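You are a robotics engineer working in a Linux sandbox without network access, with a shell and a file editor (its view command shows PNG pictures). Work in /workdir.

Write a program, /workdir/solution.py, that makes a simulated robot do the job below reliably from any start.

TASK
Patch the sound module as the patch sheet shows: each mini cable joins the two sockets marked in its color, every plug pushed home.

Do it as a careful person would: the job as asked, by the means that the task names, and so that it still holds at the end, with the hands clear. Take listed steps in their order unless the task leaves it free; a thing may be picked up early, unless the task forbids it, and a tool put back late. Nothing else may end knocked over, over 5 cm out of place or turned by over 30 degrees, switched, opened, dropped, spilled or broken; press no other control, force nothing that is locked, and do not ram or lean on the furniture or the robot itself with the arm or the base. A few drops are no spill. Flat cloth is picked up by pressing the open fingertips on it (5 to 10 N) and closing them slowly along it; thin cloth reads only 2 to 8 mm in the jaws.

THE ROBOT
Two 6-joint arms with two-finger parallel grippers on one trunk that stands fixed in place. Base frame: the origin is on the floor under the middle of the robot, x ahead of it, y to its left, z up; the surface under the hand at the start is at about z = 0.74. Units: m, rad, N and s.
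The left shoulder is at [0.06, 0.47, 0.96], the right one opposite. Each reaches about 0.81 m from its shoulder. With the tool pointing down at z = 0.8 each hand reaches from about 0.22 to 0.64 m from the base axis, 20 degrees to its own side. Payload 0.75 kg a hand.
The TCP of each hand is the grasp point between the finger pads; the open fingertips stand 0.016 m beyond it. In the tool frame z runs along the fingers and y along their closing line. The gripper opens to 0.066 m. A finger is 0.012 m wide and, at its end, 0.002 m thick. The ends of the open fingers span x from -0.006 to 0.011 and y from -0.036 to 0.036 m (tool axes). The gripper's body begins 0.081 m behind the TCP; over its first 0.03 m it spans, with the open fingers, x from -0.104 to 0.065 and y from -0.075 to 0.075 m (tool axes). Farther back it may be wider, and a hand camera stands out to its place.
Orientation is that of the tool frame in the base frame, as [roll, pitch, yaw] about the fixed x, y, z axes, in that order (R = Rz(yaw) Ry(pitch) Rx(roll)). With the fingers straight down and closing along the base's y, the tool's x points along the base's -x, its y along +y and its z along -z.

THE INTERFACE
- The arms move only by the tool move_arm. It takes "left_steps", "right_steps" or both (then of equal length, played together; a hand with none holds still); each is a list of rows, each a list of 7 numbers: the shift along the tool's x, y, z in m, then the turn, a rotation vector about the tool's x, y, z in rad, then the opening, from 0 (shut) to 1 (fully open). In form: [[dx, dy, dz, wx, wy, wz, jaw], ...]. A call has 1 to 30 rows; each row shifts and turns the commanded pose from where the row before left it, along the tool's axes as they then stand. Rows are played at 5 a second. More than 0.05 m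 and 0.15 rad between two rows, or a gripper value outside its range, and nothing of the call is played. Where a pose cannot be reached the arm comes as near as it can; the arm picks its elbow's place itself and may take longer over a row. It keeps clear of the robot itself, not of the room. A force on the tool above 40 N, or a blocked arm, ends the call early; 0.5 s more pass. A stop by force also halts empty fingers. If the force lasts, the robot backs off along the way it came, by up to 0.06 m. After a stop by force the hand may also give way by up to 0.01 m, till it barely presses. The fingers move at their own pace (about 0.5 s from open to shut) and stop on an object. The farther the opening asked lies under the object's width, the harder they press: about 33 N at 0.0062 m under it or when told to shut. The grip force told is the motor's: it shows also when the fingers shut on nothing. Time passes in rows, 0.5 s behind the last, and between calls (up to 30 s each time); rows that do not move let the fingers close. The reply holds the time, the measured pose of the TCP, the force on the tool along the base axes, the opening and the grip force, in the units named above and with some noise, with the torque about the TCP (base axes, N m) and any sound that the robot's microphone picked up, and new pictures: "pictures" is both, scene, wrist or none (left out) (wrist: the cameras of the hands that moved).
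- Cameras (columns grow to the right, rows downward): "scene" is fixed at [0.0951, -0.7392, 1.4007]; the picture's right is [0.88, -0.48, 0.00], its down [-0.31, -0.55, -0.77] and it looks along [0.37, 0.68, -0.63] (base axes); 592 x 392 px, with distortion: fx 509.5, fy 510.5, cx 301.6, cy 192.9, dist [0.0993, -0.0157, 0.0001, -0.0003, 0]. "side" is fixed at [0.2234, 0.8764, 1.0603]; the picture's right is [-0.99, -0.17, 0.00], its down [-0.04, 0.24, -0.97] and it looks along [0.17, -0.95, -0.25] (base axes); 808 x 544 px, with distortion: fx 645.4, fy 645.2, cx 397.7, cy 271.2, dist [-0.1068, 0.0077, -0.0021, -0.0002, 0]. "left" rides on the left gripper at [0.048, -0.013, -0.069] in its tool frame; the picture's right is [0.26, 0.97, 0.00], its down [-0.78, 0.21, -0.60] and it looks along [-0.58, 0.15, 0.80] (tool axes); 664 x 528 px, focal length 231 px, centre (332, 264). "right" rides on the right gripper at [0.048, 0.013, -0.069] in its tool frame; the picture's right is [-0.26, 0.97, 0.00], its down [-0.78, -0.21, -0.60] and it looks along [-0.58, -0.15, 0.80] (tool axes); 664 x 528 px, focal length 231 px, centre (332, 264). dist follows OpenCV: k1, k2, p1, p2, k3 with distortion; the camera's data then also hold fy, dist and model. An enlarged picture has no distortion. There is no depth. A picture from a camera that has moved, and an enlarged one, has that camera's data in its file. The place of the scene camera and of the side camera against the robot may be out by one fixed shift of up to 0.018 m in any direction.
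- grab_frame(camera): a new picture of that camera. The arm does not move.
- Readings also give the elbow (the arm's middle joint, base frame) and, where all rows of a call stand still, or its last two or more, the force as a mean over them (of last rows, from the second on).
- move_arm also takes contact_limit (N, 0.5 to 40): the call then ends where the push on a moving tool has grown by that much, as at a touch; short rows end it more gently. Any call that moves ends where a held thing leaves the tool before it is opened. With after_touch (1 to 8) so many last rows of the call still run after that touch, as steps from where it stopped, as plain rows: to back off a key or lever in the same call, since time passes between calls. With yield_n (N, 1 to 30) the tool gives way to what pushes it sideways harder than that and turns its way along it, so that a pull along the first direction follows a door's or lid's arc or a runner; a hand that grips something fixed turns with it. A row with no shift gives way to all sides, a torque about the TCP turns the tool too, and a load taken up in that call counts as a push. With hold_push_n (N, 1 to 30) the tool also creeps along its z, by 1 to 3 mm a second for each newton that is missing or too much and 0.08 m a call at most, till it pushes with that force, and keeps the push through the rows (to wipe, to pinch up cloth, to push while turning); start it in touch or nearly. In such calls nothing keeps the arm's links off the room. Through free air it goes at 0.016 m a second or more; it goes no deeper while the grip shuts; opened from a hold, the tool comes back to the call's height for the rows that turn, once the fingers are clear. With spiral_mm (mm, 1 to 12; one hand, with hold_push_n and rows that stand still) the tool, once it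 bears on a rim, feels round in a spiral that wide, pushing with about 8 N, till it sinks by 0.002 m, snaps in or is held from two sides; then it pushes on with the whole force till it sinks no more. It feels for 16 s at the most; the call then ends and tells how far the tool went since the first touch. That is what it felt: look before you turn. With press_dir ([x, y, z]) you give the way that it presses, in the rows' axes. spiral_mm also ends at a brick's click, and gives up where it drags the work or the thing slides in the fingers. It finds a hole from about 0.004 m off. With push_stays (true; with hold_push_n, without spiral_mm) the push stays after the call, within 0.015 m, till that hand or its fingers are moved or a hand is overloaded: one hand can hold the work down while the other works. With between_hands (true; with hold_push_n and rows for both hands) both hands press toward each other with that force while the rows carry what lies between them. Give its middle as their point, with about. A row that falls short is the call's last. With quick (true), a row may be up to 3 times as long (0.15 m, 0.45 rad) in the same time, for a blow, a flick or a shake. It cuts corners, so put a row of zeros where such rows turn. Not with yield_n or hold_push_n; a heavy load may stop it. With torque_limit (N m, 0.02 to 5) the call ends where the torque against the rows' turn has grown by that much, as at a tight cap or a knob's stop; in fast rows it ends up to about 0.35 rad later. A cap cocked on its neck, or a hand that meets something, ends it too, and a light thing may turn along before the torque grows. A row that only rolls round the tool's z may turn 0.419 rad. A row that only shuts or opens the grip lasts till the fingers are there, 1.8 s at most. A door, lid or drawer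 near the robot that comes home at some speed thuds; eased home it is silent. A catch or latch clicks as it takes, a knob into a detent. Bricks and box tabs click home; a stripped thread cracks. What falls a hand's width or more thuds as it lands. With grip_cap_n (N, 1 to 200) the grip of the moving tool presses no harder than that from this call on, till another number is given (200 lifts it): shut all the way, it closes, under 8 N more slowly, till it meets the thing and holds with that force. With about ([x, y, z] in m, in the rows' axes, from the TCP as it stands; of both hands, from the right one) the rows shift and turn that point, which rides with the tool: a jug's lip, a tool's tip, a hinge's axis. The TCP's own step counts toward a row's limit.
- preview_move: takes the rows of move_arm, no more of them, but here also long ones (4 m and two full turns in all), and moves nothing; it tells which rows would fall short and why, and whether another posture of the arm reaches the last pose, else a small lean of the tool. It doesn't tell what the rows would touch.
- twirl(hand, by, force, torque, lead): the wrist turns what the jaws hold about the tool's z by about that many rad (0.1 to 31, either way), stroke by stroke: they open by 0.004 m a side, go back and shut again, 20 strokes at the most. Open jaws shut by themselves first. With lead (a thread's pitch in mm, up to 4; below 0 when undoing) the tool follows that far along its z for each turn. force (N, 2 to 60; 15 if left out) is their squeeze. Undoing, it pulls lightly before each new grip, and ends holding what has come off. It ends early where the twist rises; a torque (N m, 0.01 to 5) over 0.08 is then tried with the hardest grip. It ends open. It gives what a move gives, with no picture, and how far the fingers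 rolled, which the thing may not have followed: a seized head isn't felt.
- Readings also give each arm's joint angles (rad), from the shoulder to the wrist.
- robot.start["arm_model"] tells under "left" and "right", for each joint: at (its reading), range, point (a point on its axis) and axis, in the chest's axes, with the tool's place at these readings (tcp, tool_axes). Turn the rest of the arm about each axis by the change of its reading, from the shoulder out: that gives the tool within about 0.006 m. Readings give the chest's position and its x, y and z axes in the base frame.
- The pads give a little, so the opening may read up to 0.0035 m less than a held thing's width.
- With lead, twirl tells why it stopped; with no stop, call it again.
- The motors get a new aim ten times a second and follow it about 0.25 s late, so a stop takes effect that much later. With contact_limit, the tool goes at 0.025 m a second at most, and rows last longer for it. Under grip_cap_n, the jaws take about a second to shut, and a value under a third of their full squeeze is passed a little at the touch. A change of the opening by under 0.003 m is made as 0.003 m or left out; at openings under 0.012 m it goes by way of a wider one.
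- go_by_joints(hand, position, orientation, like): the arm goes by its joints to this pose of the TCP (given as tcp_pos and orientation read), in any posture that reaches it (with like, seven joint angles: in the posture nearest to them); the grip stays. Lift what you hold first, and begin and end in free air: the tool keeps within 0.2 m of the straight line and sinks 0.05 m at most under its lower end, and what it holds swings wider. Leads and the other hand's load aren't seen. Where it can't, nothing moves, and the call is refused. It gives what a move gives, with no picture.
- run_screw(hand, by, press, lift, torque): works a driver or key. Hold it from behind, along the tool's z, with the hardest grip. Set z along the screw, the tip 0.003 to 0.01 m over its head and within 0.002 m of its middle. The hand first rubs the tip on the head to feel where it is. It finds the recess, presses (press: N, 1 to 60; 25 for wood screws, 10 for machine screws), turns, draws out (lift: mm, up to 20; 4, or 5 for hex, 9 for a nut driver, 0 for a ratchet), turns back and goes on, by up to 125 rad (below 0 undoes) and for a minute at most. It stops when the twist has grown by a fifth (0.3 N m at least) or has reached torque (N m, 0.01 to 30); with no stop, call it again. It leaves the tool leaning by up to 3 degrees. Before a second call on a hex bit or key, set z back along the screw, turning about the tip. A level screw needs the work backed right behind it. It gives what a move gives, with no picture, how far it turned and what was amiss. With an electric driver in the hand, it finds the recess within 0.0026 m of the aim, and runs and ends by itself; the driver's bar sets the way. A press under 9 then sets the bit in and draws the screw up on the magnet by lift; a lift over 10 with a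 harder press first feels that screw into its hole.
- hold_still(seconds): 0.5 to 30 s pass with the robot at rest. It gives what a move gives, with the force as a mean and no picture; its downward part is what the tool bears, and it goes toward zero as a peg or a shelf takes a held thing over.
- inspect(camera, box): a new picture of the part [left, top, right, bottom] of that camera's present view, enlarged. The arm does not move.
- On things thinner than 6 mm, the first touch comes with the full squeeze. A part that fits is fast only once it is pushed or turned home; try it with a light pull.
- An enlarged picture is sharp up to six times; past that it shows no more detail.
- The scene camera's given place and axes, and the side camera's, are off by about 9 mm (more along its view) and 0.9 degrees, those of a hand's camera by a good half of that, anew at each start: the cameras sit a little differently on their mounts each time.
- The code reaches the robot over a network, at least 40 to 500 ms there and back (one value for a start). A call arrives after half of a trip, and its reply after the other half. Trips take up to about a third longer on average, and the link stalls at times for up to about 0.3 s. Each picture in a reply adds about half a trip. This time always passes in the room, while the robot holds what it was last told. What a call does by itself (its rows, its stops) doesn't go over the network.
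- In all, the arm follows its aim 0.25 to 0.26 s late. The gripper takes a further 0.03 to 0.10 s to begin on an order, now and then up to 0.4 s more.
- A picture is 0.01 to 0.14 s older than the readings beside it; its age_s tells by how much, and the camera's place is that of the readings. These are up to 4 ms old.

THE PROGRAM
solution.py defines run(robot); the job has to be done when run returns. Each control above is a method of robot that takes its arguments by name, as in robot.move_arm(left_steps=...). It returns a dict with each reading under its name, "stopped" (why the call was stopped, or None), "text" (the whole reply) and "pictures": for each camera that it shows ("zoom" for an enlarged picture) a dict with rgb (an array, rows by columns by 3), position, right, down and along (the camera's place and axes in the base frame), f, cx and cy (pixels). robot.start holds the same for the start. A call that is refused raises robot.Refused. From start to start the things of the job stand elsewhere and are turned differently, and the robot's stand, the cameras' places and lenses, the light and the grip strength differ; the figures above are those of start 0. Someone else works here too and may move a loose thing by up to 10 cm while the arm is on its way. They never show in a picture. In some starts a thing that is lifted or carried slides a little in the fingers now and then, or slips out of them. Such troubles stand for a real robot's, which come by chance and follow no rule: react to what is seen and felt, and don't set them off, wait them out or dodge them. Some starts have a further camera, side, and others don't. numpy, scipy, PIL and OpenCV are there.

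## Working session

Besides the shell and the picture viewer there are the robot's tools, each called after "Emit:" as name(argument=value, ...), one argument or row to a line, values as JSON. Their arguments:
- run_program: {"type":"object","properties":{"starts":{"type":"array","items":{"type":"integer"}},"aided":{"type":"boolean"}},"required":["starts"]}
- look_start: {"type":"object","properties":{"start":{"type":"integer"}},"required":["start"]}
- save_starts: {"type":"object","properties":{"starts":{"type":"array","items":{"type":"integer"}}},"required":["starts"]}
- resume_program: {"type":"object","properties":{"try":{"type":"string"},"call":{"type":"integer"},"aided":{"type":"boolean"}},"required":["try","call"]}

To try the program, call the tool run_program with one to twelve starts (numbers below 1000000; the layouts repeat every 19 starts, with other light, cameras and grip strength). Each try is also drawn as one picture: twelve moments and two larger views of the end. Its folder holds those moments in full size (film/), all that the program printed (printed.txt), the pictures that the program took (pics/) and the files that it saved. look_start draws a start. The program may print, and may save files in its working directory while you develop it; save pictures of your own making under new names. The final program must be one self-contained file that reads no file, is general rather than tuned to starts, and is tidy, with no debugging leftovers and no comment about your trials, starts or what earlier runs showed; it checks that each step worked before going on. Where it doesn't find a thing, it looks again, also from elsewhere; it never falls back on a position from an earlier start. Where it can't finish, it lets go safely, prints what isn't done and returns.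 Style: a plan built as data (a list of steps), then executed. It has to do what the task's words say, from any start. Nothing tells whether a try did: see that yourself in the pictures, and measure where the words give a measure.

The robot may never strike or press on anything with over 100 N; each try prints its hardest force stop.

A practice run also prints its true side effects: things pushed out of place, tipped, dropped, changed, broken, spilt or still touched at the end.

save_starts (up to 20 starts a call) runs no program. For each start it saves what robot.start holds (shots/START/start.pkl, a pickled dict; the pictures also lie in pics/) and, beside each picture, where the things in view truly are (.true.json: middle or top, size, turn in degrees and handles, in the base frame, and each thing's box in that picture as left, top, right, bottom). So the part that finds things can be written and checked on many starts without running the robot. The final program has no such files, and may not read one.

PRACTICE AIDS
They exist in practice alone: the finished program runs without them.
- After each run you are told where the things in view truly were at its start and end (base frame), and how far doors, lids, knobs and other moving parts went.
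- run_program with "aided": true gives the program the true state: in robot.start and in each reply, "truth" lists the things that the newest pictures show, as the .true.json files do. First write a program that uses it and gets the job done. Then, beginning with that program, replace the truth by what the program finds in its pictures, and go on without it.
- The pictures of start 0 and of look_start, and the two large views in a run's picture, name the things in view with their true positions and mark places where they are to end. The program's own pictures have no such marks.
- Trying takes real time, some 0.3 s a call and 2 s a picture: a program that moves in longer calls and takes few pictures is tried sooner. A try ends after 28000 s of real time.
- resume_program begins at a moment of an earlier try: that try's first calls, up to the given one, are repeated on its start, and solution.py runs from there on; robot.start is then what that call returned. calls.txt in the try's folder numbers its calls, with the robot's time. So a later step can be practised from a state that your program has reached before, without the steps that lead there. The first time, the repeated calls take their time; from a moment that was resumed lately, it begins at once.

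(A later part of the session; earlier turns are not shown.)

```bash
cd /workdir && cat src/c_picture.py src/e_plug.py src/h_survey.py; cat dev/hook.py dev/d1.py dev/d3.py
```

```text
# ------------------------------------------------------------------ pictures

# Colours as (log red/green, log blue/green).
COLOURS = {"green": (-0.29, -0.42), "yellow": (0.28, -1.12), "red": (1.0, -0.26),
           "purple": (0.38, 0.35), "blue": (-0.15, 0.19), "orange": (0.7, -0.9)}
BACKGROUND = [(0.04, -0.05), (0.12, -0.22), (0.26, -0.48), (0.38, -0.62), (0.47, -0.5), (0.3, -0.25), (0, -0.25)]


def sample(image, pixels):
    """The image's values at pixel positions of any array shape."""
    shape = pixels.shape[:-1]
    grid = np.clip(pixels, -1e4, 1e4).astype(np.float32).reshape(-1, shape[-1], 2)
    values = cv2.remap(image, grid[..., 0], grid[..., 1], cv2.INTER_LINEAR, borderMode=cv2.BORDER_REPLICATE)
    return values.reshape(shape + image.shape[2:])


def blur(image, sigma):
    return cv2.GaussianBlur(image.astype(np.float32), (0, 0), sigma)


def peaks(scores, offsets):
    """For each row of scores: the offset of its peak, between samples, and the peak's height."""
    k = np.clip(scores.argmax(1), 1, len(offsets) - 2)
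    before, top, after = (scores[np.arange(len(k)), k + i] for i in (-1, 0, 1))
    part = np.clip(0.5 * (before - after) / np.minimum(before - 2 * top + after, -1e-9), -1, 1)
    return offsets[k] + part * (offsets[1] - offsets[0]), top


def colour_tables():
    """For each colour, a table from chroma (50 cells a unit, 0 in the middle) to likeness, 0 to 1."""
    chroma = np.stack(np.meshgrid(*[np.arange(-100, 101) / 50] * 2), -1)[:, :, None]
    gaps = {name: length(chroma - np.outer((0.8, 1, 1.2), colour)).min(2) for name, colour in COLOURS.items()}
    background = length(chroma - BACKGROUND).min(2)
    rivals = {name: np.min([background] + [gaps[other] for other in gaps if other != name], 0) for name in gaps}
    return {name: np.clip(0.5 + 1.1 * (rivals[name] - gaps[name]) / (rivals[name] + gaps[name]), 0, 1).astype(np.float32)
            for name in gaps}


COLOUR_TABLES = colour_tables()


class Picture:
    """A hand camera's picture, with its pinhole model and its pose in the base frame."""

    def __init__(self, data):
        self.rgb, self.focus = data["rgb"], data["f"]
        self.centre = np.array([data["cx"], data["cy"]]) - 0.5
        self.size = np.array(self.rgb.shape[1::-1])
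        axes = Rotation.from_matrix(np.transpose([data["right"], data["down"], data["along"]]))
        self.pose = frame(axes.as_matrix(), data["position"])
        self.smooth = blur(self.rgb, 0.8) + 12
        self.level = 0.5 * (self.smooth.min(2) + self.smooth.mean(2))
        self.hidden = np.zeros(self.level.shape, np.uint8)

    def pixel(self, points):
        return points[..., :2] / np.maximum(points[..., 2:], 1e-4) * self.focus + self.centre

    def ray(self, pixels):
        slope = (pixels - self.centre) / self.focus
        return unit(np.concatenate([slope, np.ones_like(slope[..., :1])], -1))

    def slope(self, points, across):
        """How far points move across the picture, in given directions, per metre of their shift."""
        depth = points[:, 2:]
        return np.c_[across, -(across * points[:, :2]).sum(1, keepdims=True) / depth] * self.focus / depth

    def shows(self, pixels, border=1):
        return ((pixels >= border) & (pixels <= self.size - 1 - border)).all(-1)

    def hide(self, corners):
        """Mark what lies behind the hull of these points as hidden."""
        cv2.fillConvexPoly(self.hidden, cv2.convexHull(self.pixel(corners).round().astype(np.int32)), 1)

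    def clear(self, pixels):
        return sample(self.hidden, pixels) == 0

    def likeness(self, colour):
        """How much each pixel looks like this colour, from 0 to 1."""
        chroma = np.log(self.smooth[..., ::2] / self.smooth[..., 1:2])
        return sample(COLOUR_TABLES[colour], 100 + 50 * chroma)


# --------------------------------------------------------------------- plugs
# A plug's frame has its origin at the pin's tip and its z along the pin, away from the cable.

PIN, BARREL_END, PLUG_END = 0.014, 0.040, 0.050
PIN_RADIUS, BARREL_RADIUS = 0.00175, 0.0055
PLUG_MIDDLE = 0.027


def plug_frame(point, axis, back=0.0):
    """The frame of a plug whose axis passes through point, so far back from its tip."""
    return frame(aligning(Z, axis), point + back * axis)


def on_axis(plug, back):
    return plug[:3, 3] - np.multiply.outer(back, plug[:3, 2])


def plug_radius(back):
    return np.interp(back, (0, 0.0025, PIN, PIN + 1e-6, BARREL_END, BARREL_END + 1e-6, PLUG_END, PLUG_END + 1e-6),
                     (0.001, PIN_RADIUS, PIN_RADIUS, BARREL_RADIUS, BARREL_RADIUS, 0.0045, 0.0028, PIN_RADIUS))


SIDE_BACKS = np.r_[np.linspace(0.0152, 0.0388, 12), np.linspace(0.0415, 0.0488, 4), np.linspace(0.0035, 0.011, 4)]
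RIM_ANGLES = np.array([-60, -50, -40, -30, 30, 40, 50, 60]) * DEG
ON_PIN = np.r_[np.tile(SIDE_BACKS < PIN, 2), np.zeros(len(RIM_ANGLES), bool)]
ON_RIM = np.arange(len(ON_PIN)) >= 2 * len(SIDE_BACKS)


def plug_outline(plug, inner=False):
    """Points of a plug's silhouette, seen from the origin, and their outward directions.

    They lie on both sides and on the front rim; inner asks for the rim's near arc, which
    lies inside the silhouette when the front face shows.
    """
    tip, axis = plug[:3, 3], plug[:3, 2]
    side = unit(np.cross(axis, tip))
    near = np.cross(axis, side)
    radius = plug_radius(SIDE_BACKS)[:, None]
    lean = radius / abs(tip @ near)
    points = [on_axis(plug, SIDE_BACKS) + radius * (sign * side * np.sqrt(1 - lean.clip(0, 1) ** 2) + lean * near)
              for sign in (-1, 1)]
    rim = on_axis(plug, PIN)
    bulge = near if inner or rim @ axis > 0 else -near
    points.append(rim + BARREL_RADIUS * (np.outer(np.sin(RIM_ANGLES), side) + np.outer(np.cos(RIM_ANGLES), bulge)))
    return np.vstack(points), np.repeat([-side, side, axis], [len(part) for part in points], 0)


def nudged(plug, step):
    """The plug shifted by step[:3] and turned about its middle by step[3:]."""
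    return plug_frame(on_axis(plug, PLUG_MIDDLE) + step[:3], unit(plug[:3, 2] + plug[:3, :2] @ step[3:]), PLUG_MIDDLE)


def fit_plug(picture, likeness, plug, plane, slack):
    """Fit a plug's silhouette to the picture: its frame in the camera and the share that matches.

    The plug is expected in the plane z = 0 of the given frame, within slack (metres, radians).
    """
    offsets, steps = np.linspace(-1, 1, 33), np.diag([1e-5] * 3 + [1e-3] * 2)
    for reach in (0.005, 0.003, 0.0015, 0.001, 0.0008):
        points, ways = plug_outline(plug)
        if not points[:, 2].min() > 0.03:
            return plug, 0
        seen, scale = picture.pixel(points), picture.focus / points[:, 2].mean()
        outward = unit(picture.pixel(points + 1e-4 * ways) - seen)[:, None]
        span, step = max(reach * scale, 2.5), max(reach * scale / 16, 0.7)
        lines = np.array([picture.pixel(plug_outline(plug, True)[0]), seen])[:, :, None] + outward * span * offsets[:, None]
        inner, outer = (sample(picture.smooth, lines + sign * step * outward) for sign in (-1, 1))
        contrast = np.sqrt(length(inner - outer) / length(inner).mean(2, keepdims=True)).mean(0)
        inner, outer = (sample(likeness, line + sign * (step + 1.8) * outward) for line, sign in zip(lines, (-1, 1)))
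        gate = np.where(ON_PIN[:, None], 0.5 * (reach < 0.002), np.clip(inner - 0.7 * outer, 0, 0.7) / 0.7)
        offset, strength = peaks(contrast * gate * (1 - 0.3 * offsets ** 2), offsets)
        shown = picture.shows(seen, 3) & picture.clear(seen)
        found, sharp = seen + outward[:, 0] * (offset * span)[:, None], shown & (strength > 0.08)
        noise = 0.25 + 0.00004 * scale

        def misses(plug):
            across = ((picture.pixel(plug_outline(plug)[0]) - found) * outward[:, 0]).sum(1)
            height = (on_axis(plug, PLUG_MIDDLE) - plane[:3, 3]) @ plane[:3, 2]
            return np.r_[across / noise, height / slack[0], plug[:3, 2] @ plane[:3, 2] / slack[1]]

        for narrowing in (1, 0.5, 0.25, 0.15):
            miss = misses(plug)
            slopes = np.transpose([(misses(nudged(plug, step)) - miss) / step.max() for step in steps])
            width = max(1.5, 0.6 * span * narrowing / noise)
            weight = np.r_[sharp * np.where(ON_PIN, 0.15, 0.3) / (1 + (miss[:-2] / width) ** 2) ** 2, 1, 1]
            pull = slopes.T * weight * (1 if reach < 0.002 else np.r_[np.full(len(sharp), width ** -2), 1, 1])
            plug = nudged(plug, -np.linalg.solve(pull @ slopes + np.diag([1e4] * 3 + [10] * 2), pull @ miss))
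    hits = sharp & (abs(misses(plug)[:-2]) < 3)
    fit_plug.last = found, hits, shown  # DEV
    if (hits & ON_RIM).sum() < 3 or (hits & ~ON_PIN).sum() < 14:
        return plug, 0
    return plug, hits[~ON_PIN].sum() / shown[~ON_PIN].sum()


@functools.cache
def plug_template(angle, cell):
    """Weights that reward a plug's colour on its body and punish it around; centred on its middle."""
    half = int(0.034 / cell) + 1
    x, y = (np.indices((6 * half + 3,) * 2) - (3 * half + 1)) * cell / 3
    back = PLUG_MIDDLE - x * np.cos(angle) - y * np.sin(angle)
    aside = abs(y * np.cos(angle) - x * np.sin(angle))
    body = (back > PIN) & (back < 0.058) & (aside < plug_radius(back))
    around = (back > 0.005) & (back < 0.058) & (aside < 0.0095) & ((back < PIN - 0.001) | (aside > plug_radius(back) + 0.001))
    weights = (body / body.sum() - around / around.sum()).astype(np.float32)
    return 9 * cv2.resize(weights, (2 * half + 1,) * 2, interpolation=cv2.INTER_AREA)


def spot_plugs(picture, likeness, plane, spread, swing, scales):
    """Rough frames of plug-shaped patches in a plane, the likeliest first.

    They lie within spread of the plane's origin and point within swing of its x.
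    """
    cell = 0.0014
    axis = np.arange(-spread - 0.035, spread + 0.035, cell)
    x, y = np.meshgrid(axis, axis, indexing="ij")
    points = carry(plane, np.stack([x, y, 0 * x], -1))
    pixels = picture.pixel(points)
    soft = blur(likeness, max(0.3, 0.4 * cell * picture.focus / length(plane[:3, 3])))
    flat = sample(soft, pixels) * picture.shows(pixels) * (np.hypot(x, y) < spread + 0.035)
    rows, columns = np.nonzero(blur(flat, 2) > 0.55)
    if not len(rows):
        return []
    window = np.s_[max(0, rows.min() - 25):rows.max() + 25, max(0, columns.min() - 25):columns.max() + 25]
    flat, points = flat[window], points[window]
    angles = np.arange(-swing, swing + 0.01, 12 * DEG)
    kinds = list(itertools.product(angles, scales))
    scores = np.array([cv2.filter2D(flat, -1, plug_template(angle, cell / scale)) for angle, scale in kinds])
    best = scores.max(0)
    tops = np.argwhere((best == cv2.dilate(best, np.ones((13, 13)))) & (best > 0.33))
    plugs = []
    for i, j in tops[np.argsort(-best[tuple(tops.T)])[:4]]:
        angle, scale = kinds[scores[:, i, j].argmax()]
        plugs.append(plug_frame(points[i, j] / scale, plane[:3, :3] @ about(Z, angle)[:, 0], PLUG_MIDDLE))
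    return plugs



# ------------------------------------------------------------- finding things

def levelled(camera, board, slope=0.0):
    """A board's pose in the base frame, with the tilt error of the camera's pose taken out."""
    seen = camera @ board
    up = seen[:3, :3] @ (np.sin(slope), 0, np.cos(slope))
    return shift(camera[:3, 3]) @ frame(aligning(up, Z)) @ shift(-camera[:3, 3]) @ seen


def plugs_in(picture, colour, plane, spread, swing, scales, slack):
    """Plugs of a colour in a picture, as frames in the base frame; plane is where to expect them."""
    likeness, plane = picture.likeness(colour), inverse(picture.pose) @ plane
    fits = [fit_plug(picture, likeness, plug, plane, slack)
            for plug in spot_plugs(picture, likeness, plane, spread, swing, scales)]
    return [picture.pose @ plug for plug, share in sorted(fits, key=lambda fit: -fit[1])
            if share > 0.58 and abs(carry(inverse(plane), on_axis(plug, PLUG_MIDDLE))[2]) < 0.06 + slack[0] / 3]


class Survey:
    """Finds the module, the sheet and the loose cables with the hands' cameras."""

    def __init__(self, rig):
        self.rig, self.world, self.arms = rig, rig.world, rig.arms
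        self.lying = {}

    def view(self, arm, target, distance, pitch=0.0):
        """Joints that point the hand at a target from a distance, near the wished pitch."""
        turns, tilts, rolls, ways = combinations(np.arange(-90, 91, 15) * DEG, np.arange(-15, 46, 7.5) * DEG,
                                                 np.arange(-90, 91, 30) * DEG, distance * np.array([1, 1.2, 1.45]))
        poses = frame(attitude(turns, pitch + tilts, rolls), target) @ shift(np.outer(-ways, Z) - 0.02 * X)
        wished = attitude(0, pitch)
        costs = 3 * length(poses[:, :3, 2] - wished[:, 2]) + length(poses[:, :3, 0] - wished[:, 0]) + 2 * ways / distance
        return self.rig.cheapest(arm, poses, costs, "a view", room=0.06)

    def find_module(self):
        """Find the panel from above, and see where each camera sits on its hand."""
        guess, panels, unseen = shift((0.43, 0, PANEL_Z)), [], list(self.arms)
        for pitch, x in ((8, 0.32), (-5, 0.3), (25, 0.34), (15, 0.26)):
            self.rig.route({arm: arm.solve(frame(attitude(0, pitch * DEG), (x, 0.13 * arm.side, 1.1)))[0]
                            for arm in self.arms})
            for arm in self.arms:
                picture = self.rig.look(arm)
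                mount = find_mount(picture, arm.mount, arm.opening) if arm in unseen else None
                if mount is not None:
                    arm.mount = mount
                    unseen.remove(arm)
                camera = arm.pose @ arm.mount
                panel = PANEL.find(picture, inverse(camera) @ guess, 0.17)
                if panel is not None:
                    panels.append(levelled(camera, panel))
            if len(panels) >= 2 and not unseen:
                break
        if unseen or not panels or np.ptp(panels, axis=0)[:3, 3].max() > 0.06:
            raise Trouble("the module was not seen clearly")
        self.world.place_panel(panels)

    def read_sheet(self):
        """Find the sheet behind the module and read which sockets each colour joins."""
        guess = frame(about(Y, -SHEET_SLOPE), self.world.panel[:3, 3] + (0.22, 0, 0.135))
        self.world.sheet = guess @ shift(0.04 * Z)
        for arm in sorted(self.arms, key=lambda arm: -arm.side * guess[1, 3]) * 2:
            other = self.rig.other(arm)
            self.rig.route({arm: self.view(arm, guess[:3, 3], 0.36, 60 * DEG), other: other.home})
            picture = self.rig.look(arm, guess[:3, 3] - 0.02 * Z, 0.46)
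            sheet = SHEET.find(picture, inverse(picture.pose) @ guess, 0.13)
            if sheet is None:
                continue
            guess = levelled(picture.pose, sheet, SHEET_SLOPE)
            guess[2, 3] = TABLE_Z - SHEET_FOOT * np.sin(SHEET_SLOPE)
            self.world.sheet = guess
            discs = picture.pixel(carry(sheet, SHEET.dots[:, None] + 0.004 * about(Z, np.arange(6))[..., 0]))
            if not (picture.shows(discs) & picture.clear(discs)).all():
                continue
            shares = {colour: sample(picture.likeness(colour), discs).mean(1) for colour in COLOURS}
            wiring = {colour: [socket for socket, part in zip(SOCKETS, share) if part > 0.6]
                      for colour, share in shares.items() if share.max() > 0.6}
            if wiring and all(len(sockets) == 2 for sockets in wiring.values()):
                self.world.wiring = wiring
                return
        raise Trouble("the patch sheet could not be read")

    def places(self):
        """Places to search: beside the module first, then all around it and on it."""
        return [carry(self.world.panel, (x, y, TABLE_Z - PANEL_Z))
                for x, y in ((-0.05, 0.3), (-0.05, -0.3), (-0.15, 0.2), (-0.15, -0.2), (-0.15, 0), (0.08, 0.27),
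                             (0.08, -0.27), (-0.14, 0.42), (-0.14, -0.42), (0.03, 0.45), (0.03, -0.45), (0, 0.08), (0, -0.08))]

    def note_plugs(self, picture, colour, place, spread, scales):
        """The plugs of a colour that lie around a place; remembers where they are."""
        plane = shift([*place[:2], TABLE_Z + 0.008])
        plugs = plugs_in(picture, colour, plane, spread, np.pi, scales, (0.015, 0.15))[:2]
        if plugs:
            self.lying[colour] = np.mean([on_axis(plug, PLUG_MIDDLE) for plug in plugs], 0)
        return plugs

    def find_cables(self):
        """Look at the table on both sides of the module and note where the plugs lie."""
        places = dict(zip(self.arms, self.places()))
        self.rig.route({arm: self.view(arm, place, 0.3, 5 * DEG) for arm, place in places.items()})
        for arm, place in places.items():
            picture = self.rig.look(arm, place, 0.46)
            for colour in self.world.wiring:
                self.note_plugs(picture, colour, place, 0.24, (1,))

    def search(self, colour):
        """Look for a cable where it fell or last lay, then all around; yields pictures and the plugs in them."""
        known = [self.rig.dropped.pop(colour, None), self.lying.get(colour)]
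        for place in [place for place in known if place is not None] + self.places():
            place = np.array([*place[:2], TABLE_Z])
            arm = min(self.arms, key=lambda arm: length(place - arm.shoulder))
            other = self.rig.other(arm)
            over_module = (abs(carry(inverse(self.world.panel), place)[:2]) < (0.13, 0.19)).all()
            arm.jaw, other.jaw, arm.grip, other.grip = 1.0, 1.0, None, None
            self.rig.route({arm: self.view(arm, place, 0.22 if over_module else 0.15), other: other.home})
            picture = self.rig.look(arm, place, 0.26)
            plugs = self.note_plugs(picture, colour, place, 0.16, (1, 1.2))
            if plugs:
                yield picture, plugs
import pickle, traceback, time, sys, os
np.set_printoptions(precision=4, suppress=True, linewidth=190)
import builtins
def print(*a, **k):
    with open('out.txt', 'a') as f: builtins.print(*a, file=f, **k)
def snapshot(job):
    return dict(world=dict(vars(job.world)), lying=dict(job.survey.lying), order=job.patching.order, panel_seen={a.name: v for a, v in job.patching.panel_seen.items()}, dropped=dict(job.rig.dropped),
                arms=[{k: (dict(vars(v)) if k == 'grip' and v else v) for k, v in vars(a).items() if k != 'lens'} for a in job.arms])
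class Spy:
    def __init__(s, robot, n=0, start=None):
        s.r, s.n, s.job, s.start, s.Refused, s.t, s.cpu = robot, n, None, start or robot.start, robot.Refused, 0, 0
        pickle.dump(s.start, open('start.pkl', 'wb'))
    def __getattr__(s, name):
        def f(**kw):
            s.n += 1
            r = getattr(s.r, name)(**kw)
            if 'time' in r: s.t = r['time']
            if s.job:
                pickle.dump(dict(n=s.n, t=s.t, name=name, kw=kw, text=r['text'], truth=r.get('truth'), **snapshot(s.job)), open('log.pkl', 'ab'))
            if 'heard' in r['text']: print('   HEARD', s.n, r['text'][r['text'].index('heard'):][:60].split('\n')[0])
            if 'out of reach' in r['text']: print('   SHORT', s.n, r['text'][r['text'].index('out of reach'):][45:150].split('\n')[0])
            if r.get('stopped'): print('   STOPPED', s.n, r['stopped'][:200])
            return r
        return f
def traced(obj, spy, names):
    for name in names:
        def wrap(f, name=name):
            def g(*a, **k):
                print(f'[{spy.n} t={spy.t:.0f} cpu={time.process_time():.0f} w={time.strftime("%H:%M:%S")}] {name}', *[(x.arm.name, x.socket, round(float(x.hold.angle) / DEG)) if isinstance(x, End) else getattr(x, 'name', x) for x in a[:1] if isinstance(x, (str, End, Arm))])
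                return f(*a, **k)
            return g
        if hasattr(obj, name): setattr(obj, name, wrap(getattr(obj, name)))
STEPS = ['pick', 'take_hanging', 'hover', 'spread', 'enter', 'push_home', 'draw_out', 'recover', 'finish', 'lay_down', 'check']
def spied(spy):
    job = spy.job = Job(spy)
    for o in (job, job.handling, job.patching): traced(o, spy, STEPS)
    return job
def fresh(robot): return spied(Spy(robot))
def resumed(robot, run, n):
    d = '/workdir/runs/' + run + '/'
    job = spied(Spy(robot, n, pickle.load(open(d + 'start.pkl', 'rb'))))
    f = open(d + 'log.pkl', 'rb'); out = open('log.pkl', 'ab')
    while True:
        try: e = pickle.load(f)
        except EOFError: break
        if e['n'] > n: break
        pickle.dump(e, out)
    out.close()
    vars(job.world).update(e['world']); job.survey.lying = e['lying']; job.patching.order = e['order']; job.patching.panel_seen = {a: e['panel_seen'][a.name] for a in job.arms if a.name in (e['panel_seen'] or {})}
    for a, v in zip(job.arms, e['arms']):
        vars(a).update(v)
        if a.grip: g = Grip(None, None); vars(g).update(a.grip); a.grip = g
        if 'left_tcp_pos' in robot.start: a.read(robot.start)
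    return job
def tb(): print(''.join(traceback.format_exception(sys.exc_info()[1], limit=-4))[-1200:])
def run(robot):
    job = fresh(robot)
    try:
        while (plan := job.plan()) and job.troubles.total() < 4:
            job.perform(plan)
        job.finish()
    except Exception: tb()
def run(robot):
    job = fresh(robot)
    try:
        while (plan := job.plan()) and job.troubles.total() < 3 and job.rig.robot.t < 220:
            plan = [s for s in plan if s.subject in ('survey',) + tuple(job.patching.order[:1])]
            if not plan: break
            job.perform(plan)
        print('end', time.strftime("%H:%M:%S"), job.rig.robot.t, job.world.seated)
    except Exception: tb()
```

```bash
cd /workdir && cat src/d_board.py; diff src_026/j_socket.py src/j_socket.py | head -220
```

```text
# ------------------------------------------- the panel, the sheet, the fingers

TABLE_Z, PANEL_Z = 0.74, 0.785
SHEET_SLOPE, SHEET_FOOT, SHEET_TOP, SHEET_SIDE = 61 * DEG, -0.204, 0.097, 0.21
# Sockets as (row, column): row 0 is at the front, column 0 on the left.
SOCKETS = [(row, column) for row in range(3) for column in range(6) if row < 2 or column > 3]


def edge(start, end, light, count):
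    """Rows of (point, tangent, direction to the light side) along a straight edge."""
    return np.c_[np.linspace(start, end, count), np.tile([*unit(np.subtract(end, start)), *light], (count, 1))]


def edge_pixels(picture, pose, edges):
    """Pixels of edge points, their normals in the picture, and pixels per metre across them."""
    points, tangents, light = edges[:, :3], edges[:, 3:6], edges[:, 6:]
    seen = picture.pixel(carry(pose, points))
    across = unit((picture.pixel(carry(pose, points + 1e-4 * tangents)) - seen)[:, ::-1] * (1, -1))
    scale = ((picture.pixel(carry(pose, points + 1e-4 * light)) - seen) * across).sum(1) * 1e4
    return seen, across * np.sign(scale)[:, None], abs(scale)


def fit_edges(picture, pose, edges, reaches, stiffness=(1e4,) * 3 + (1e2,) * 3, anchor=None):
    """Pull a rigid model's edges onto the picture's: its pose in the camera, hits and hit rate."""
    offsets = np.linspace(-1, 1, 25)
    for reach in reaches:
        seen, across, scale = edge_pixels(picture, pose, edges)
        shown = picture.shows(seen, 4) & (carry(pose, edges[:, :3])[:, 2] > 0.02) & picture.clear(seen)
        if shown.sum() < 20:
            return pose, 0, 0
        points, seen, across = edges[shown, :3], seen[shown], across[shown]
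        span = np.maximum(scale[shown] * reach, 2.5)
        line = seen[:, None] + across[:, None] * np.outer(span, offsets)[..., None]
        light, dark = (sample(picture.level, line + sign * across[:, None]) for sign in (1, -1))
        rise = (light - dark) / light.mean(1, keepdims=True)
        offset, strength = peaks(rise * (1 - 0.4 * offsets ** 2), offsets)
        found, sharp = seen + across * (offset * span)[:, None], strength > 0.08
        for narrowing in 0.7 ** np.arange(6):
            placed = carry(pose, points)
            miss = ((found - picture.pixel(placed)) * across).sum(1)
            slope = picture.slope(placed, across)
            weight = sharp / (1 + (miss / np.maximum(0.4, 0.5 * span * narrowing)) ** 2) ** 2
            pose = stepped(pose, np.c_[slope, np.cross(placed, slope)], miss, weight, stiffness, anchor)
    hits = sharp & (abs(miss) < 0.8)
    return pose, hits.sum(), np.average(hits, weights=scale[shown].clip(1, 4000))


def stepped(pose, slopes, misses, weights, stiffness, anchor=None):
    """The pose after one least-squares step; a stiffness holds it toward the anchor."""
    drift = np.eye(4) if anchor is None else pose @ inverse(anchor)
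    pull = slopes.T * weights
    step = np.linalg.solve(pull @ slopes + np.diag(stiffness),
                           pull @ misses - stiffness * np.r_[drift[:3, 3], rotation_vector(drift)])
    return frame(rotation(step[3:]), step[:3]) @ pose


class Board:
    """A light, flat face with the sockets as dark dots, column lines, headers and a border.

    Its frame has x along the columns, y to the left and z out of the face.
    """

    def __init__(self, pitch, radius, header, back, side):
        self.pitch, self.radius = np.array(pitch), radius
        self.dots = np.array([[(r - 1) * pitch[0], (2.5 - c) * pitch[1], 0] for r, c in SOCKETS])
        turns = about(Z, np.arange(16) * np.pi / 8)
        edges = [np.c_[dot + radius * turns[..., 0], turns[..., 1], turns[..., 0]] for dot in self.dots]
        front, rear = header + 0.004, back - 0.005
        for sign in (-1, 1):
            for y in np.arange(-2, 3) * pitch[1] + sign * 0.0004:
                edges.append(edge((front, y, 0), (rear, y, 0), sign * Y, 10))
            edges.append(edge((front, sign * side, 0), (rear, sign * side, 0), -sign * Y, 20))
        for y in (np.arange(6) - 2.5) * pitch[1]:
            edges.append(edge((header, y - 0.4 * pitch[1], 0), (header, y + 0.4 * pitch[1], 0), X, 8))
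        self.edges = np.vstack(edges + [edge((back, -0.95 * side, 0), (back, 0.95 * side, 0), -X, 30)])

    def dot(self, socket):
        return self.dots[SOCKETS.index(socket)]

    def fit(self, picture, pose):
        return fit_edges(picture, pose, self.edges, (0.003, 0.002, 0.001, 0.001))

    def dark_dots(self, picture, guess, spread):
        """Places in the guessed plane where the picture shows dots of the right size."""
        cell = self.radius / 6
        half = self.pitch * (1.6, 3.1) + spread
        x, y = np.meshgrid(*(np.arange(-h, h, cell / 2) for h in half), indexing="ij")
        pixels = picture.pixel(carry(guess, np.stack([x, y, 0 * x], -1)))
        flat = np.where(picture.shows(pixels), np.log(sample(picture.level, pixels)), 0)
        flat = blur(cv2.resize(flat, None, fx=0.5, fy=0.5, interpolation=cv2.INTER_AREA), 0.8)
        cells = np.stack(np.indices(flat.shape)[::-1], -1)
        contrast = np.sort([sample(flat, cells + 8.5 * way) - sample(flat, cells + 4 * way)
                            for way in about(Z, np.arange(12) * np.pi / 6)[:, :2, 0]], 0).clip(None, 0.6)
        score = contrast[1] - 0.3 * (contrast[10] - contrast[1]) + 0.1 * contrast.mean(0).clip(0)
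        tops = np.argwhere((score == cv2.dilate(score, np.ones((11, 11)))) & (score > 0.04))
        return (tops[np.argsort(-score[tuple(tops.T)])[:40]] + 0.25) * cell - half

    @staticmethod
    def pose_from_dots(picture, guess, dots, pixels):
        pose, dots, across = guess, np.repeat(dots, 2, 0), np.tile(np.eye(2), (len(dots), 1))
        for narrowing in 0.6 ** np.arange(8):
            placed = carry(pose, dots)
            metres = placed[:, 2] / picture.focus
            miss = ((np.repeat(pixels, 2, 0) - picture.pixel(placed)) * across).sum(1) * metres
            slope = picture.slope(placed, across) * metres[:, None]
            weight = 1 / (1 + (miss / (0.03 * narrowing + 0.001)) ** 2)
            pose = stepped(pose, np.c_[slope, np.cross(placed, slope)], miss, weight, (1e-3,) * 3 + (1e-4,) * 3, guess)
        return pose

    def settle(self, picture, pose, pixels):
        """Fit the board from a rough pose: first to the nearest of the dots at these pixels, then to edges."""
        rays, eye = picture.ray(pixels) @ pose[:3, :3], inverse(pose)[:3, 3]
        gaps = length(self.dots[:, None] - eye + rays * eye[2] / rays[:, 2:])
        near = gaps.min(1, initial=1) < 0.011
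        if near.sum() >= 4:
            pose = self.pose_from_dots(picture, pose, self.dots[near], pixels[gaps.argmin(1)[near]])
        return self.fit(picture, pose)

    def find(self, picture, guess, spread, marks=()):
        """The board's pose in the camera's frame, within spread of the guess, or None.

        marks are pairs of a point on the board and the colour that it has.
        """
        places = self.dark_dots(picture, guess, spread)
        pixels = picture.pixel(carry(guess, np.c_[places, np.zeros(len(places))]))
        seen, model = places @ (1, 1j), self.dots[:, :2] @ (1, 1j)
        matches = set()
        for a, b in itertools.permutations(seen, 2):
            twist = (b - a) / (1j * self.pitch[1])
            if abs(abs(twist) - 1) > 0.25 or abs(np.angle(twist)) > 0.45:
                continue
            for dot in model[abs(model - a) < 1.3 * spread]:
                gaps = abs((a + twist * (model - dot))[:, None] - seen)
                near = gaps.min(1) < 0.005 + 0.05 * abs(model - dot)
                if near.sum() >= 3:
                    matches.add(tuple(np.where(near, gaps.argmin(1), -1)))
        steps = [step for step in (seen[:5, None] - model).ravel() if abs(step) < min(spread, 0.045)]
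        starts = [guess @ shift((step.real, step.imag, 0)) for step in [0j] + steps[:5]]
        starts += [self.pose_from_dots(picture, guess, self.dots[match >= 0], pixels[match[match >= 0]])
                   for match in map(np.array, sorted(matches, key=lambda m: m.count(-1))[:4])]
        likeness = {colour: picture.likeness(colour) for _, colour in marks}

        def merit(fit):
            spots = [(picture.pixel(carry(fit[0], [point])), colour) for point, colour in marks]
            shares = [sample(likeness[colour], spot)[0] for spot, colour in spots if picture.shows(spot) & picture.clear(spot)]
            return fit[1] * fit[2] * (0.3 + np.mean(shares + [0.5]))

        def best_of(starts):
            return max([fit for start in starts for fit in (self.fit(picture, start), self.settle(picture, start, pixels))], key=merit)

        best = best_of(starts)
        # The pattern repeats: where the guess is loose, the neighbouring readings must fit worse.
        for _ in range(4 if spread > 0.02 else 0):
            rival = best_of([best[0] @ shift([*step, 0]) for step in [(0, 1), (0, -1), (1, 0), (-1, 0)] * self.pitch])
            if merit(rival) <= merit(best):
                break
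            best = rival
        self.last = best  # DEV
        return best[0] if best[1] >= (70 if spread > 0.02 else 30) and best[2] >= 0.45 else None


PANEL = Board((0.046, 0.048), 0.0061, header=-0.0761, back=0.073, side=0.1485)
SHEET = Board((0.0472, 0.0622), 0.0085, header=-0.0747, back=0.064, side=0.188)


def finger_edges(opening, sign):
    """The outline of one finger's end as the hand's camera sees it, in the tool frame."""
    edges = np.vstack([edge((0.0008, 0, 0.016), (0.0075, 0, 0.016), Z, 6),
                       edge((-0.0013, 0, 0.014), (-0.0071, 0, -0.019), -X, 14),
                       edge((0.0117, -0.0012, 0.010), (0.0155, 0.0042, -0.006), X + Y, 10)])
    edges[:, 1] += opening / 2
    return edges * np.tile((1, sign, 1), 3)


def finger_corners(opening, sign):
    """Points whose hull is what one finger hides from the hand's camera."""
    corners = np.array([(-0.001, 0, 0.0165), (0.009, 0, 0.0165), (-0.013, 0, -0.052),
                        (0.023, 0.015, -0.038), (0, 0.04, -0.05)])
    return (corners + opening / 2 * Y) * (1, sign, 1)


def find_mount(picture, mount, opening):
    """The camera's true pose in the tool frame, from where it sees the open fingertips; or None."""
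    edges = np.vstack([finger_edges(opening, sign) for sign in (-1, 1)])
    tool = inverse(mount)
    across = 3 * edge_pixels(picture, tool, edges)[1]
    shifts = np.transpose(combinations(*[np.linspace(-0.012, 0.012, 19)] * 3))
    pixels = picture.pixel(carry(tool, edges[:, :3]) + shifts[:, None])
    contrast = np.log(sample(picture.level, pixels + across) / sample(picture.level, pixels - across))
    best = shift(shifts[contrast.clip(-0.5, 0.7).sum(1).argmax()]) @ tool
    pose, _, rate = fit_edges(picture, best, edges, (0.002, 0.001, 0.001), (1e4,) * 3 + (5e3,) * 3, tool)
    return inverse(pose) if rate > 0.7 else None

5,6c5,6
< End = collections.namedtuple("End", "arm socket hold")
< HOVER, FREE_DEPTH = 0.009, 0.007
---
> End = collections.namedtuple("End", "arm socket hold cost")
> HOVER, FREE_DEPTH, INSIDE = 0.009, 0.007, 0.0036
8,9c8,13
< # A picture tells the pin's distance less well than its direction: places to try along the view.
< AIMS = (-0.0005, -0.0005, -0.0018, 0.0008, -0.003, 0.002, -0.0005)
---
> # Where to land the pin, try after try: (ahead, aside) from the hole. A picture tells its distance least well.
> LANDINGS = np.array([(-2.5, 0), (-2, 0), (-4.5, 0), (0, 0), (-2.5, 2), (-2.5, -2), (-2.5, 0)]) / 1000
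> # A light zigzag forward over the panel, row by row: the tip's advance, the hand's roll, the depth that is asked.
> ZIGZAG = np.transpose([np.interp(np.arange(13), (0, 8, 12), (0, 0.0042, 0.0042)),
>                        np.interp(np.arange(13), (0, 8, 12), (0.12, 0.12, 0.05)) * np.sin(np.arange(13) * np.pi / 2),
>                        np.interp(np.arange(13), (0, 8, 12), (0.004, 0.006, 0.008))])
24a29
>         self.order = ()
27,28c32,33
<     def seats(self, arm, socket, held):
<         """Tool poses that have a held plug home in a socket, and their costs."""
---
>     def seats(self, arm, socket, held, standing=None):
>         """Tool poses that have a held plug home in a socket, and their costs; other plugs are standing in some sockets."""
33c38,41
<         gaps = self.world.gaps(arm, joints, 0.02, self.world.boxes(but=socket)).min(0)
---
>         standing = set(self.world.entered if standing is None else standing) - {socket}
>         gaps = self.world.gaps(arm, joints, 0.02, self.world.boxes(standing)).min(0)
>         # A push is commanded well below the seat, and the robot refuses commands near its own body.
>         gaps = np.c_[gaps, self.world.gaps(arm, arm.solve(shift(-0.06 * Z) @ poses)[0], 0.02, BODY)]
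37,39c45,48
<     def share_out(self, sockets):
<         """A cable's ends: the left socket goes to the left hand."""
<         return [End(arm, socket, min(INSERTS, key=lambda hold: self.seats(arm, socket, hold.plug())[1].min() + 6 * hold.angle))
---
>     def share_out(self, sockets, standing=None):
>         """A cable's ends, each with its best hold and that hold's cost: the left socket goes to the left hand."""
>         return [min((End(arm, socket, hold, self.seats(arm, socket, hold.plug(), standing)[1].min()) for hold in INSERTS),
>                     key=lambda end: end.cost + 6 * end.hold.angle)
41a51,64
>     def choose_order(self):
>         """Sort the cables from left to right and from the back, unless another order leaves the hands much more room."""
>         wiring = self.world.wiring
>         plain = sorted(wiring, key=lambda colour: max((column, -row) for row, column in wiring[colour]))
> 
>         @functools.cache
>         def cost(colour, earlier):
>             ends = self.share_out(wiring[colour], [socket for other in earlier for socket in wiring[other]])
>             return sum(end.cost ** 2 for end in ends) + 4 * (colour != plain[len(earlier)])
> 
>         self.order = min(itertools.permutations(plain),
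>                          key=lambda order: sum(cost(colour, frozenset(order[:k])) for k, colour in enumerate(order)))
>         print('   order', self.order)  # DEV
> 
43c66
<         """Whether a hand holds its plug so that it can put it into its socket."""
---
>         """Whether a hand holds its plug so that it can put it into its socket; less will do once the other plug is home."""
45c68,71
<         return bool(grip) and grip.fit_to_insert() and self.seats(end.arm, end.socket, grip.plug)[1].min() < 9
---
>         if not grip:
>             return False
>         allowed = 2 if self.world.seated.intersection(self.world.wiring[grip.colour]) else 1
>         return grip.misfit() < allowed and self.seats(end.arm, end.socket, grip.plug)[1].min() < 9 * allowed
49c75
<         for _ in range(4):
---
>         for _ in range(5):
58a85,86
>         if all(arm.grip for arm in self.arms) and max(arm.pose[2, 3] for arm in self.arms) > HANGING_Z + 0.15:
>             self.handling.spread()
60c88,89
<         for arm, socket, hold in ends:
---
>         for end in ends:
>             arm = end.arm
65c94
<             poses, costs = self.seats(arm, socket, arm.grip.plug if self.ready(End(arm, socket, hold)) else hold.plug())
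---
>             poses, costs = self.seats(arm, end.socket, arm.grip.plug if self.ready(end) else end.hold.plug())
74,76c103,109
<         self.rig.route({arm: arm.solve(OVERLOOK @ poses[best])[0]
<                         for arm, (poses, _), best in zip(self.arms, options, np.unravel_index(costs.argmin(), costs.shape))
<                         if not (arm.grip and arm.grip.socket)})
---
>         goals = {arm: arm.solve(OVERLOOK @ poses[best])[0]
>                  for arm, (poses, _), best in zip(self.arms, options, np.unravel_index(costs.argmin(), costs.shape))
>                  if not (arm.grip and arm.grip.socket)}
>         self.rig.route(goals)
>         for end in ends:
>             if end.arm in goals:
>                 self.see_panel(end.arm, end.socket)
79c112,113
<         """Find the panel afresh in a wide picture; notices when the module has been moved."""
---
>         """Find the panel afresh in a wide picture, if need be from farther back; notices when the module has been moved."""
>         marks = [(PANEL.dot(seated) + 0.014 * Z, self.world.entered[seated]) for seated in self.world.seated]
82c116,118
<             seen = PANEL.find(picture, inverse(picture.pose) @ self.world.panel, spread)
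---
>             guesses = frame(about(X, np.array([0, 4, -4]) * DEG)) @ inverse(picture.pose) @ self.world.panel
>             sightings = (PANEL.find(picture, guess, spread, marks) for guess in guesses)
>             seen = next((seen for seen in sightings if seen is not None), None)
89a126,127
>             print('   panel not seen')  # DEV
>             self.rig.withdraw(arm, 0.05)
104,105c142,144
<                 fit_grip(arm, picture)
<                 p = self.pin(arm, socket); print('   pin', (p[:3, 3] * 1e3).round(1), np.degrees(p[:2, 2]).round(1), PANEL.last[1], round(PANEL.last[2], 2), arm.force)  # DEV
---
>                 if not fit_grip(arm, picture):
>                     self.handling.see_grip(arm)
>                 p = self.pin(arm, socket); print('   pin', (p[:3, 3] * 1e3).round(1), np.degrees(p[:2, 2]).round(1), PANEL.last[1], round(PANEL.last[2], 2), arm.force, len(arm.grip.sightings))  # DEV
124c163
<             if not arm.grip.fit_to_insert():
---
>             if arm.grip.misfit() > 2:
129,138c168,189
<     def peck(self, arm, socket, aim):
<         """Aim the tip with the wrist, then lower it with the shoulder alone: joints that rest add no play."""
<         for left in range(5, -1, -1):
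<             way = aim - self.pin(arm, socket)[:3, 3]
<             tip, rear = ((arm.slopes(point) @ self.world.panel[:3, :3]).T for point in on_axis(arm.grip.plug, np.array([0, 0.003])))
<             turns = np.linalg.lstsq(np.vstack([tip * (SHOULDER + WRIST), (rear - tip) * WRIST]), np.r_[way, 0, 0, 0], rcond=None)[0]
<             down = SHOULDER / -tip[2, 1]
<             miss, height = way + tip @ down * way[2], min(-way[2], -tip[2, 1] * turns[1])
<             print('      aim', (miss[:2] * 1e3).round(1), round(height * 1e3, 1), (turns * 1e3).round(1))  # DEV
<             if not left or (height > 0.004 and length(miss) < 0.0008):
---
>     def steering(self, arm):
>         """Joint turns that move the pin's tip.
> 
>         First for a metre along each of the panel's axes, by the shoulder and the wrist; then for a metre down by
>         the shoulder alone, and how far that takes the tip aside. The other joints rest, and so add no play.
>         """
>         tip, rear = ((arm.slopes(point) @ self.world.panel[:3, :3]).T for point in on_axis(arm.grip.plug, np.array([0, 0.003])))
>         down = SHOULDER / -tip[2, 1]
>         return np.linalg.pinv(np.vstack([tip * (SHOULDER + WRIST), (rear - tip) * WRIST]))[:, :3], down, tip @ down + Z
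> 
>     def feel(self, arm, socket, landing):
>         """Aim the tip with the wrist, land it short of the hole, and rub it across till it drops in."""
>         ahead = level(arm.pose[:3, 2] @ self.world.panel[:3, :3])
>         spot = landing @ (ahead, np.cross(Z, ahead))
>         for left in range(4, -1, -1):
>             way = spot - self.pin(arm, socket)[:3, 3]
>             steer, down, drift = self.steering(arm)
>             turns = steer @ way
>             height = turns[1] / down[1]
>             miss, low = length((way + drift * way[2])[:2]), min(-way[2], height) < 0.004
>             print('      aim', ((way + drift * way[2])[:2] * 1e3).round(1), round(height * 1e3, 1), (turns * 1e3).round(1))  # DEV
>             if not left or (miss < 0.002 and not low):
140c191,192
<             self.rig.nudge(arm, down * (height - HOVER) if height < 0.004 else turns * WRIST)
---
>             turns = down * (min(-way[2], height) - HOVER) if low else turns * WRIST
>             self.rig.nudge(arm, np.outer((0.4, 0.8, 1), turns))
141a194
>         rub = ZIGZAG @ (steer @ ahead, np.eye(6)[5], down)
143,145c196,205
<         self.rig.nudge(arm, down * (FREE_DEPTH - way[2]), free=False)
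<         print('      peck', ((arm.joints - q) * 1e3).round(1), (arm.lead * 1e3).round(1))  # DEV
<         return self.see_pin(arm, socket)
---
>         self.rig.nudge(arm, np.vstack([turns * WRIST + np.outer((0.3, 0.8), height * down), turns + rub]), free=False)
>         print('      feel', ((arm.joints - q) * 1e3).round(1), ((turns + rub[-1]) * 1e3).round(1), (arm.lead * 1e3).round(1))  # DEV
>         pin = self.see_pin(arm, socket)
>         if -0.0055 < pin[2, 3] < -0.002 and length(pin[:2, 3]) < 0.003:
>             # In the mouth: wiggle it deeper.
>             self.rig.nudge(arm, np.outer((0.4, 0.8, 1, 1, 1), steer @ (0, 0, -0.009 - pin[2, 3]))
>                            + np.outer((0.06, 0, -0.06, 0, 0), np.eye(6)[5]), free=False)
>             print('      wiggle')  # DEV
>             pin = self.see_pin(arm, socket)
>         return pin
148c208
<         """Get the pin into its socket. It is not slid far over the panel, as that would swivel the plug in the fingers."""
---
>         """Get the pin into its socket."""
150d209
<         self.see_panel(arm, socket)
152,162c211,214
<         for ahead in AIMS:
<             view = arm.pose[:3, :3] @ (arm.grip.plug - arm.mount)[:3, 3]
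<             aim = ahead * level(view @ self.world.panel[:3, :3])
<             print('    try', (aim * 1e3).round(1))  # DEV
<             pin = self.peck(arm, socket, aim)
<             if pin[2, 3] > -0.003 and length(pin[:2, 3] - aim[:2]) < 0.003:
<                 # On the rim or in the mouth: ease it toward the middle and down.
<                 self.rig.press(arm, self.shifted(arm, aim - pin[:3, 3] - np.outer((0.002, 0.004, 0.006), Z)), (2, 3, 4))
<                 print('      eased')  # DEV
<                 pin = self.see_pin(arm, socket)
<             if pin[2, 3] < -0.003 and length(pin[:2, 3] - aim[:2]) < 0.004:
---
>         for landing in LANDINGS:
>             print('    try', landing * 1e3)  # DEV
>             pin = self.feel(arm, socket, landing)
>             if pin[2, 3] < -INSIDE and length(pin[:2, 3]) < 0.0045:
174d225
<         self.see_panel(arm, socket)
189,190c240,241
<             tip = self.see_pin(arm, socket)[:3, 3]
<             if tip[2] > -0.002 or length(tip[:2]) > 0.007:
---
>             pin = self.see_pin(arm, socket)
>             if pin[2, 3] > 0.001 - INSIDE or length(pin[:2, 3]) > 0.007:
194c245
<             home = tip[2] < 0.0007 - PIN
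---
>             home = pin[2, 3] < -PIN
196c247,248
<                 poses = self.shifted(arm, np.outer((0.4, 0.8, 1, 1, 1, 1, 1), -(PIN + tip[2]) * Z))
---
>                 way = np.r_[-0.7 * on_axis(pin, 0.03)[:2].clip(-0.004, 0.004), -PIN - pin[2, 3]]
>                 poses = self.shifted(arm, np.outer((0.4, 0.8, 1, 1, 1, 1, 1), way))
198c250
<                 print('   push', force, home, arm.force)  # DEV
---
>                 print('   push', force, home, (way * 1e3).round(1), arm.force); home and self.see_pin(arm, socket)  # DEV
204c256
```

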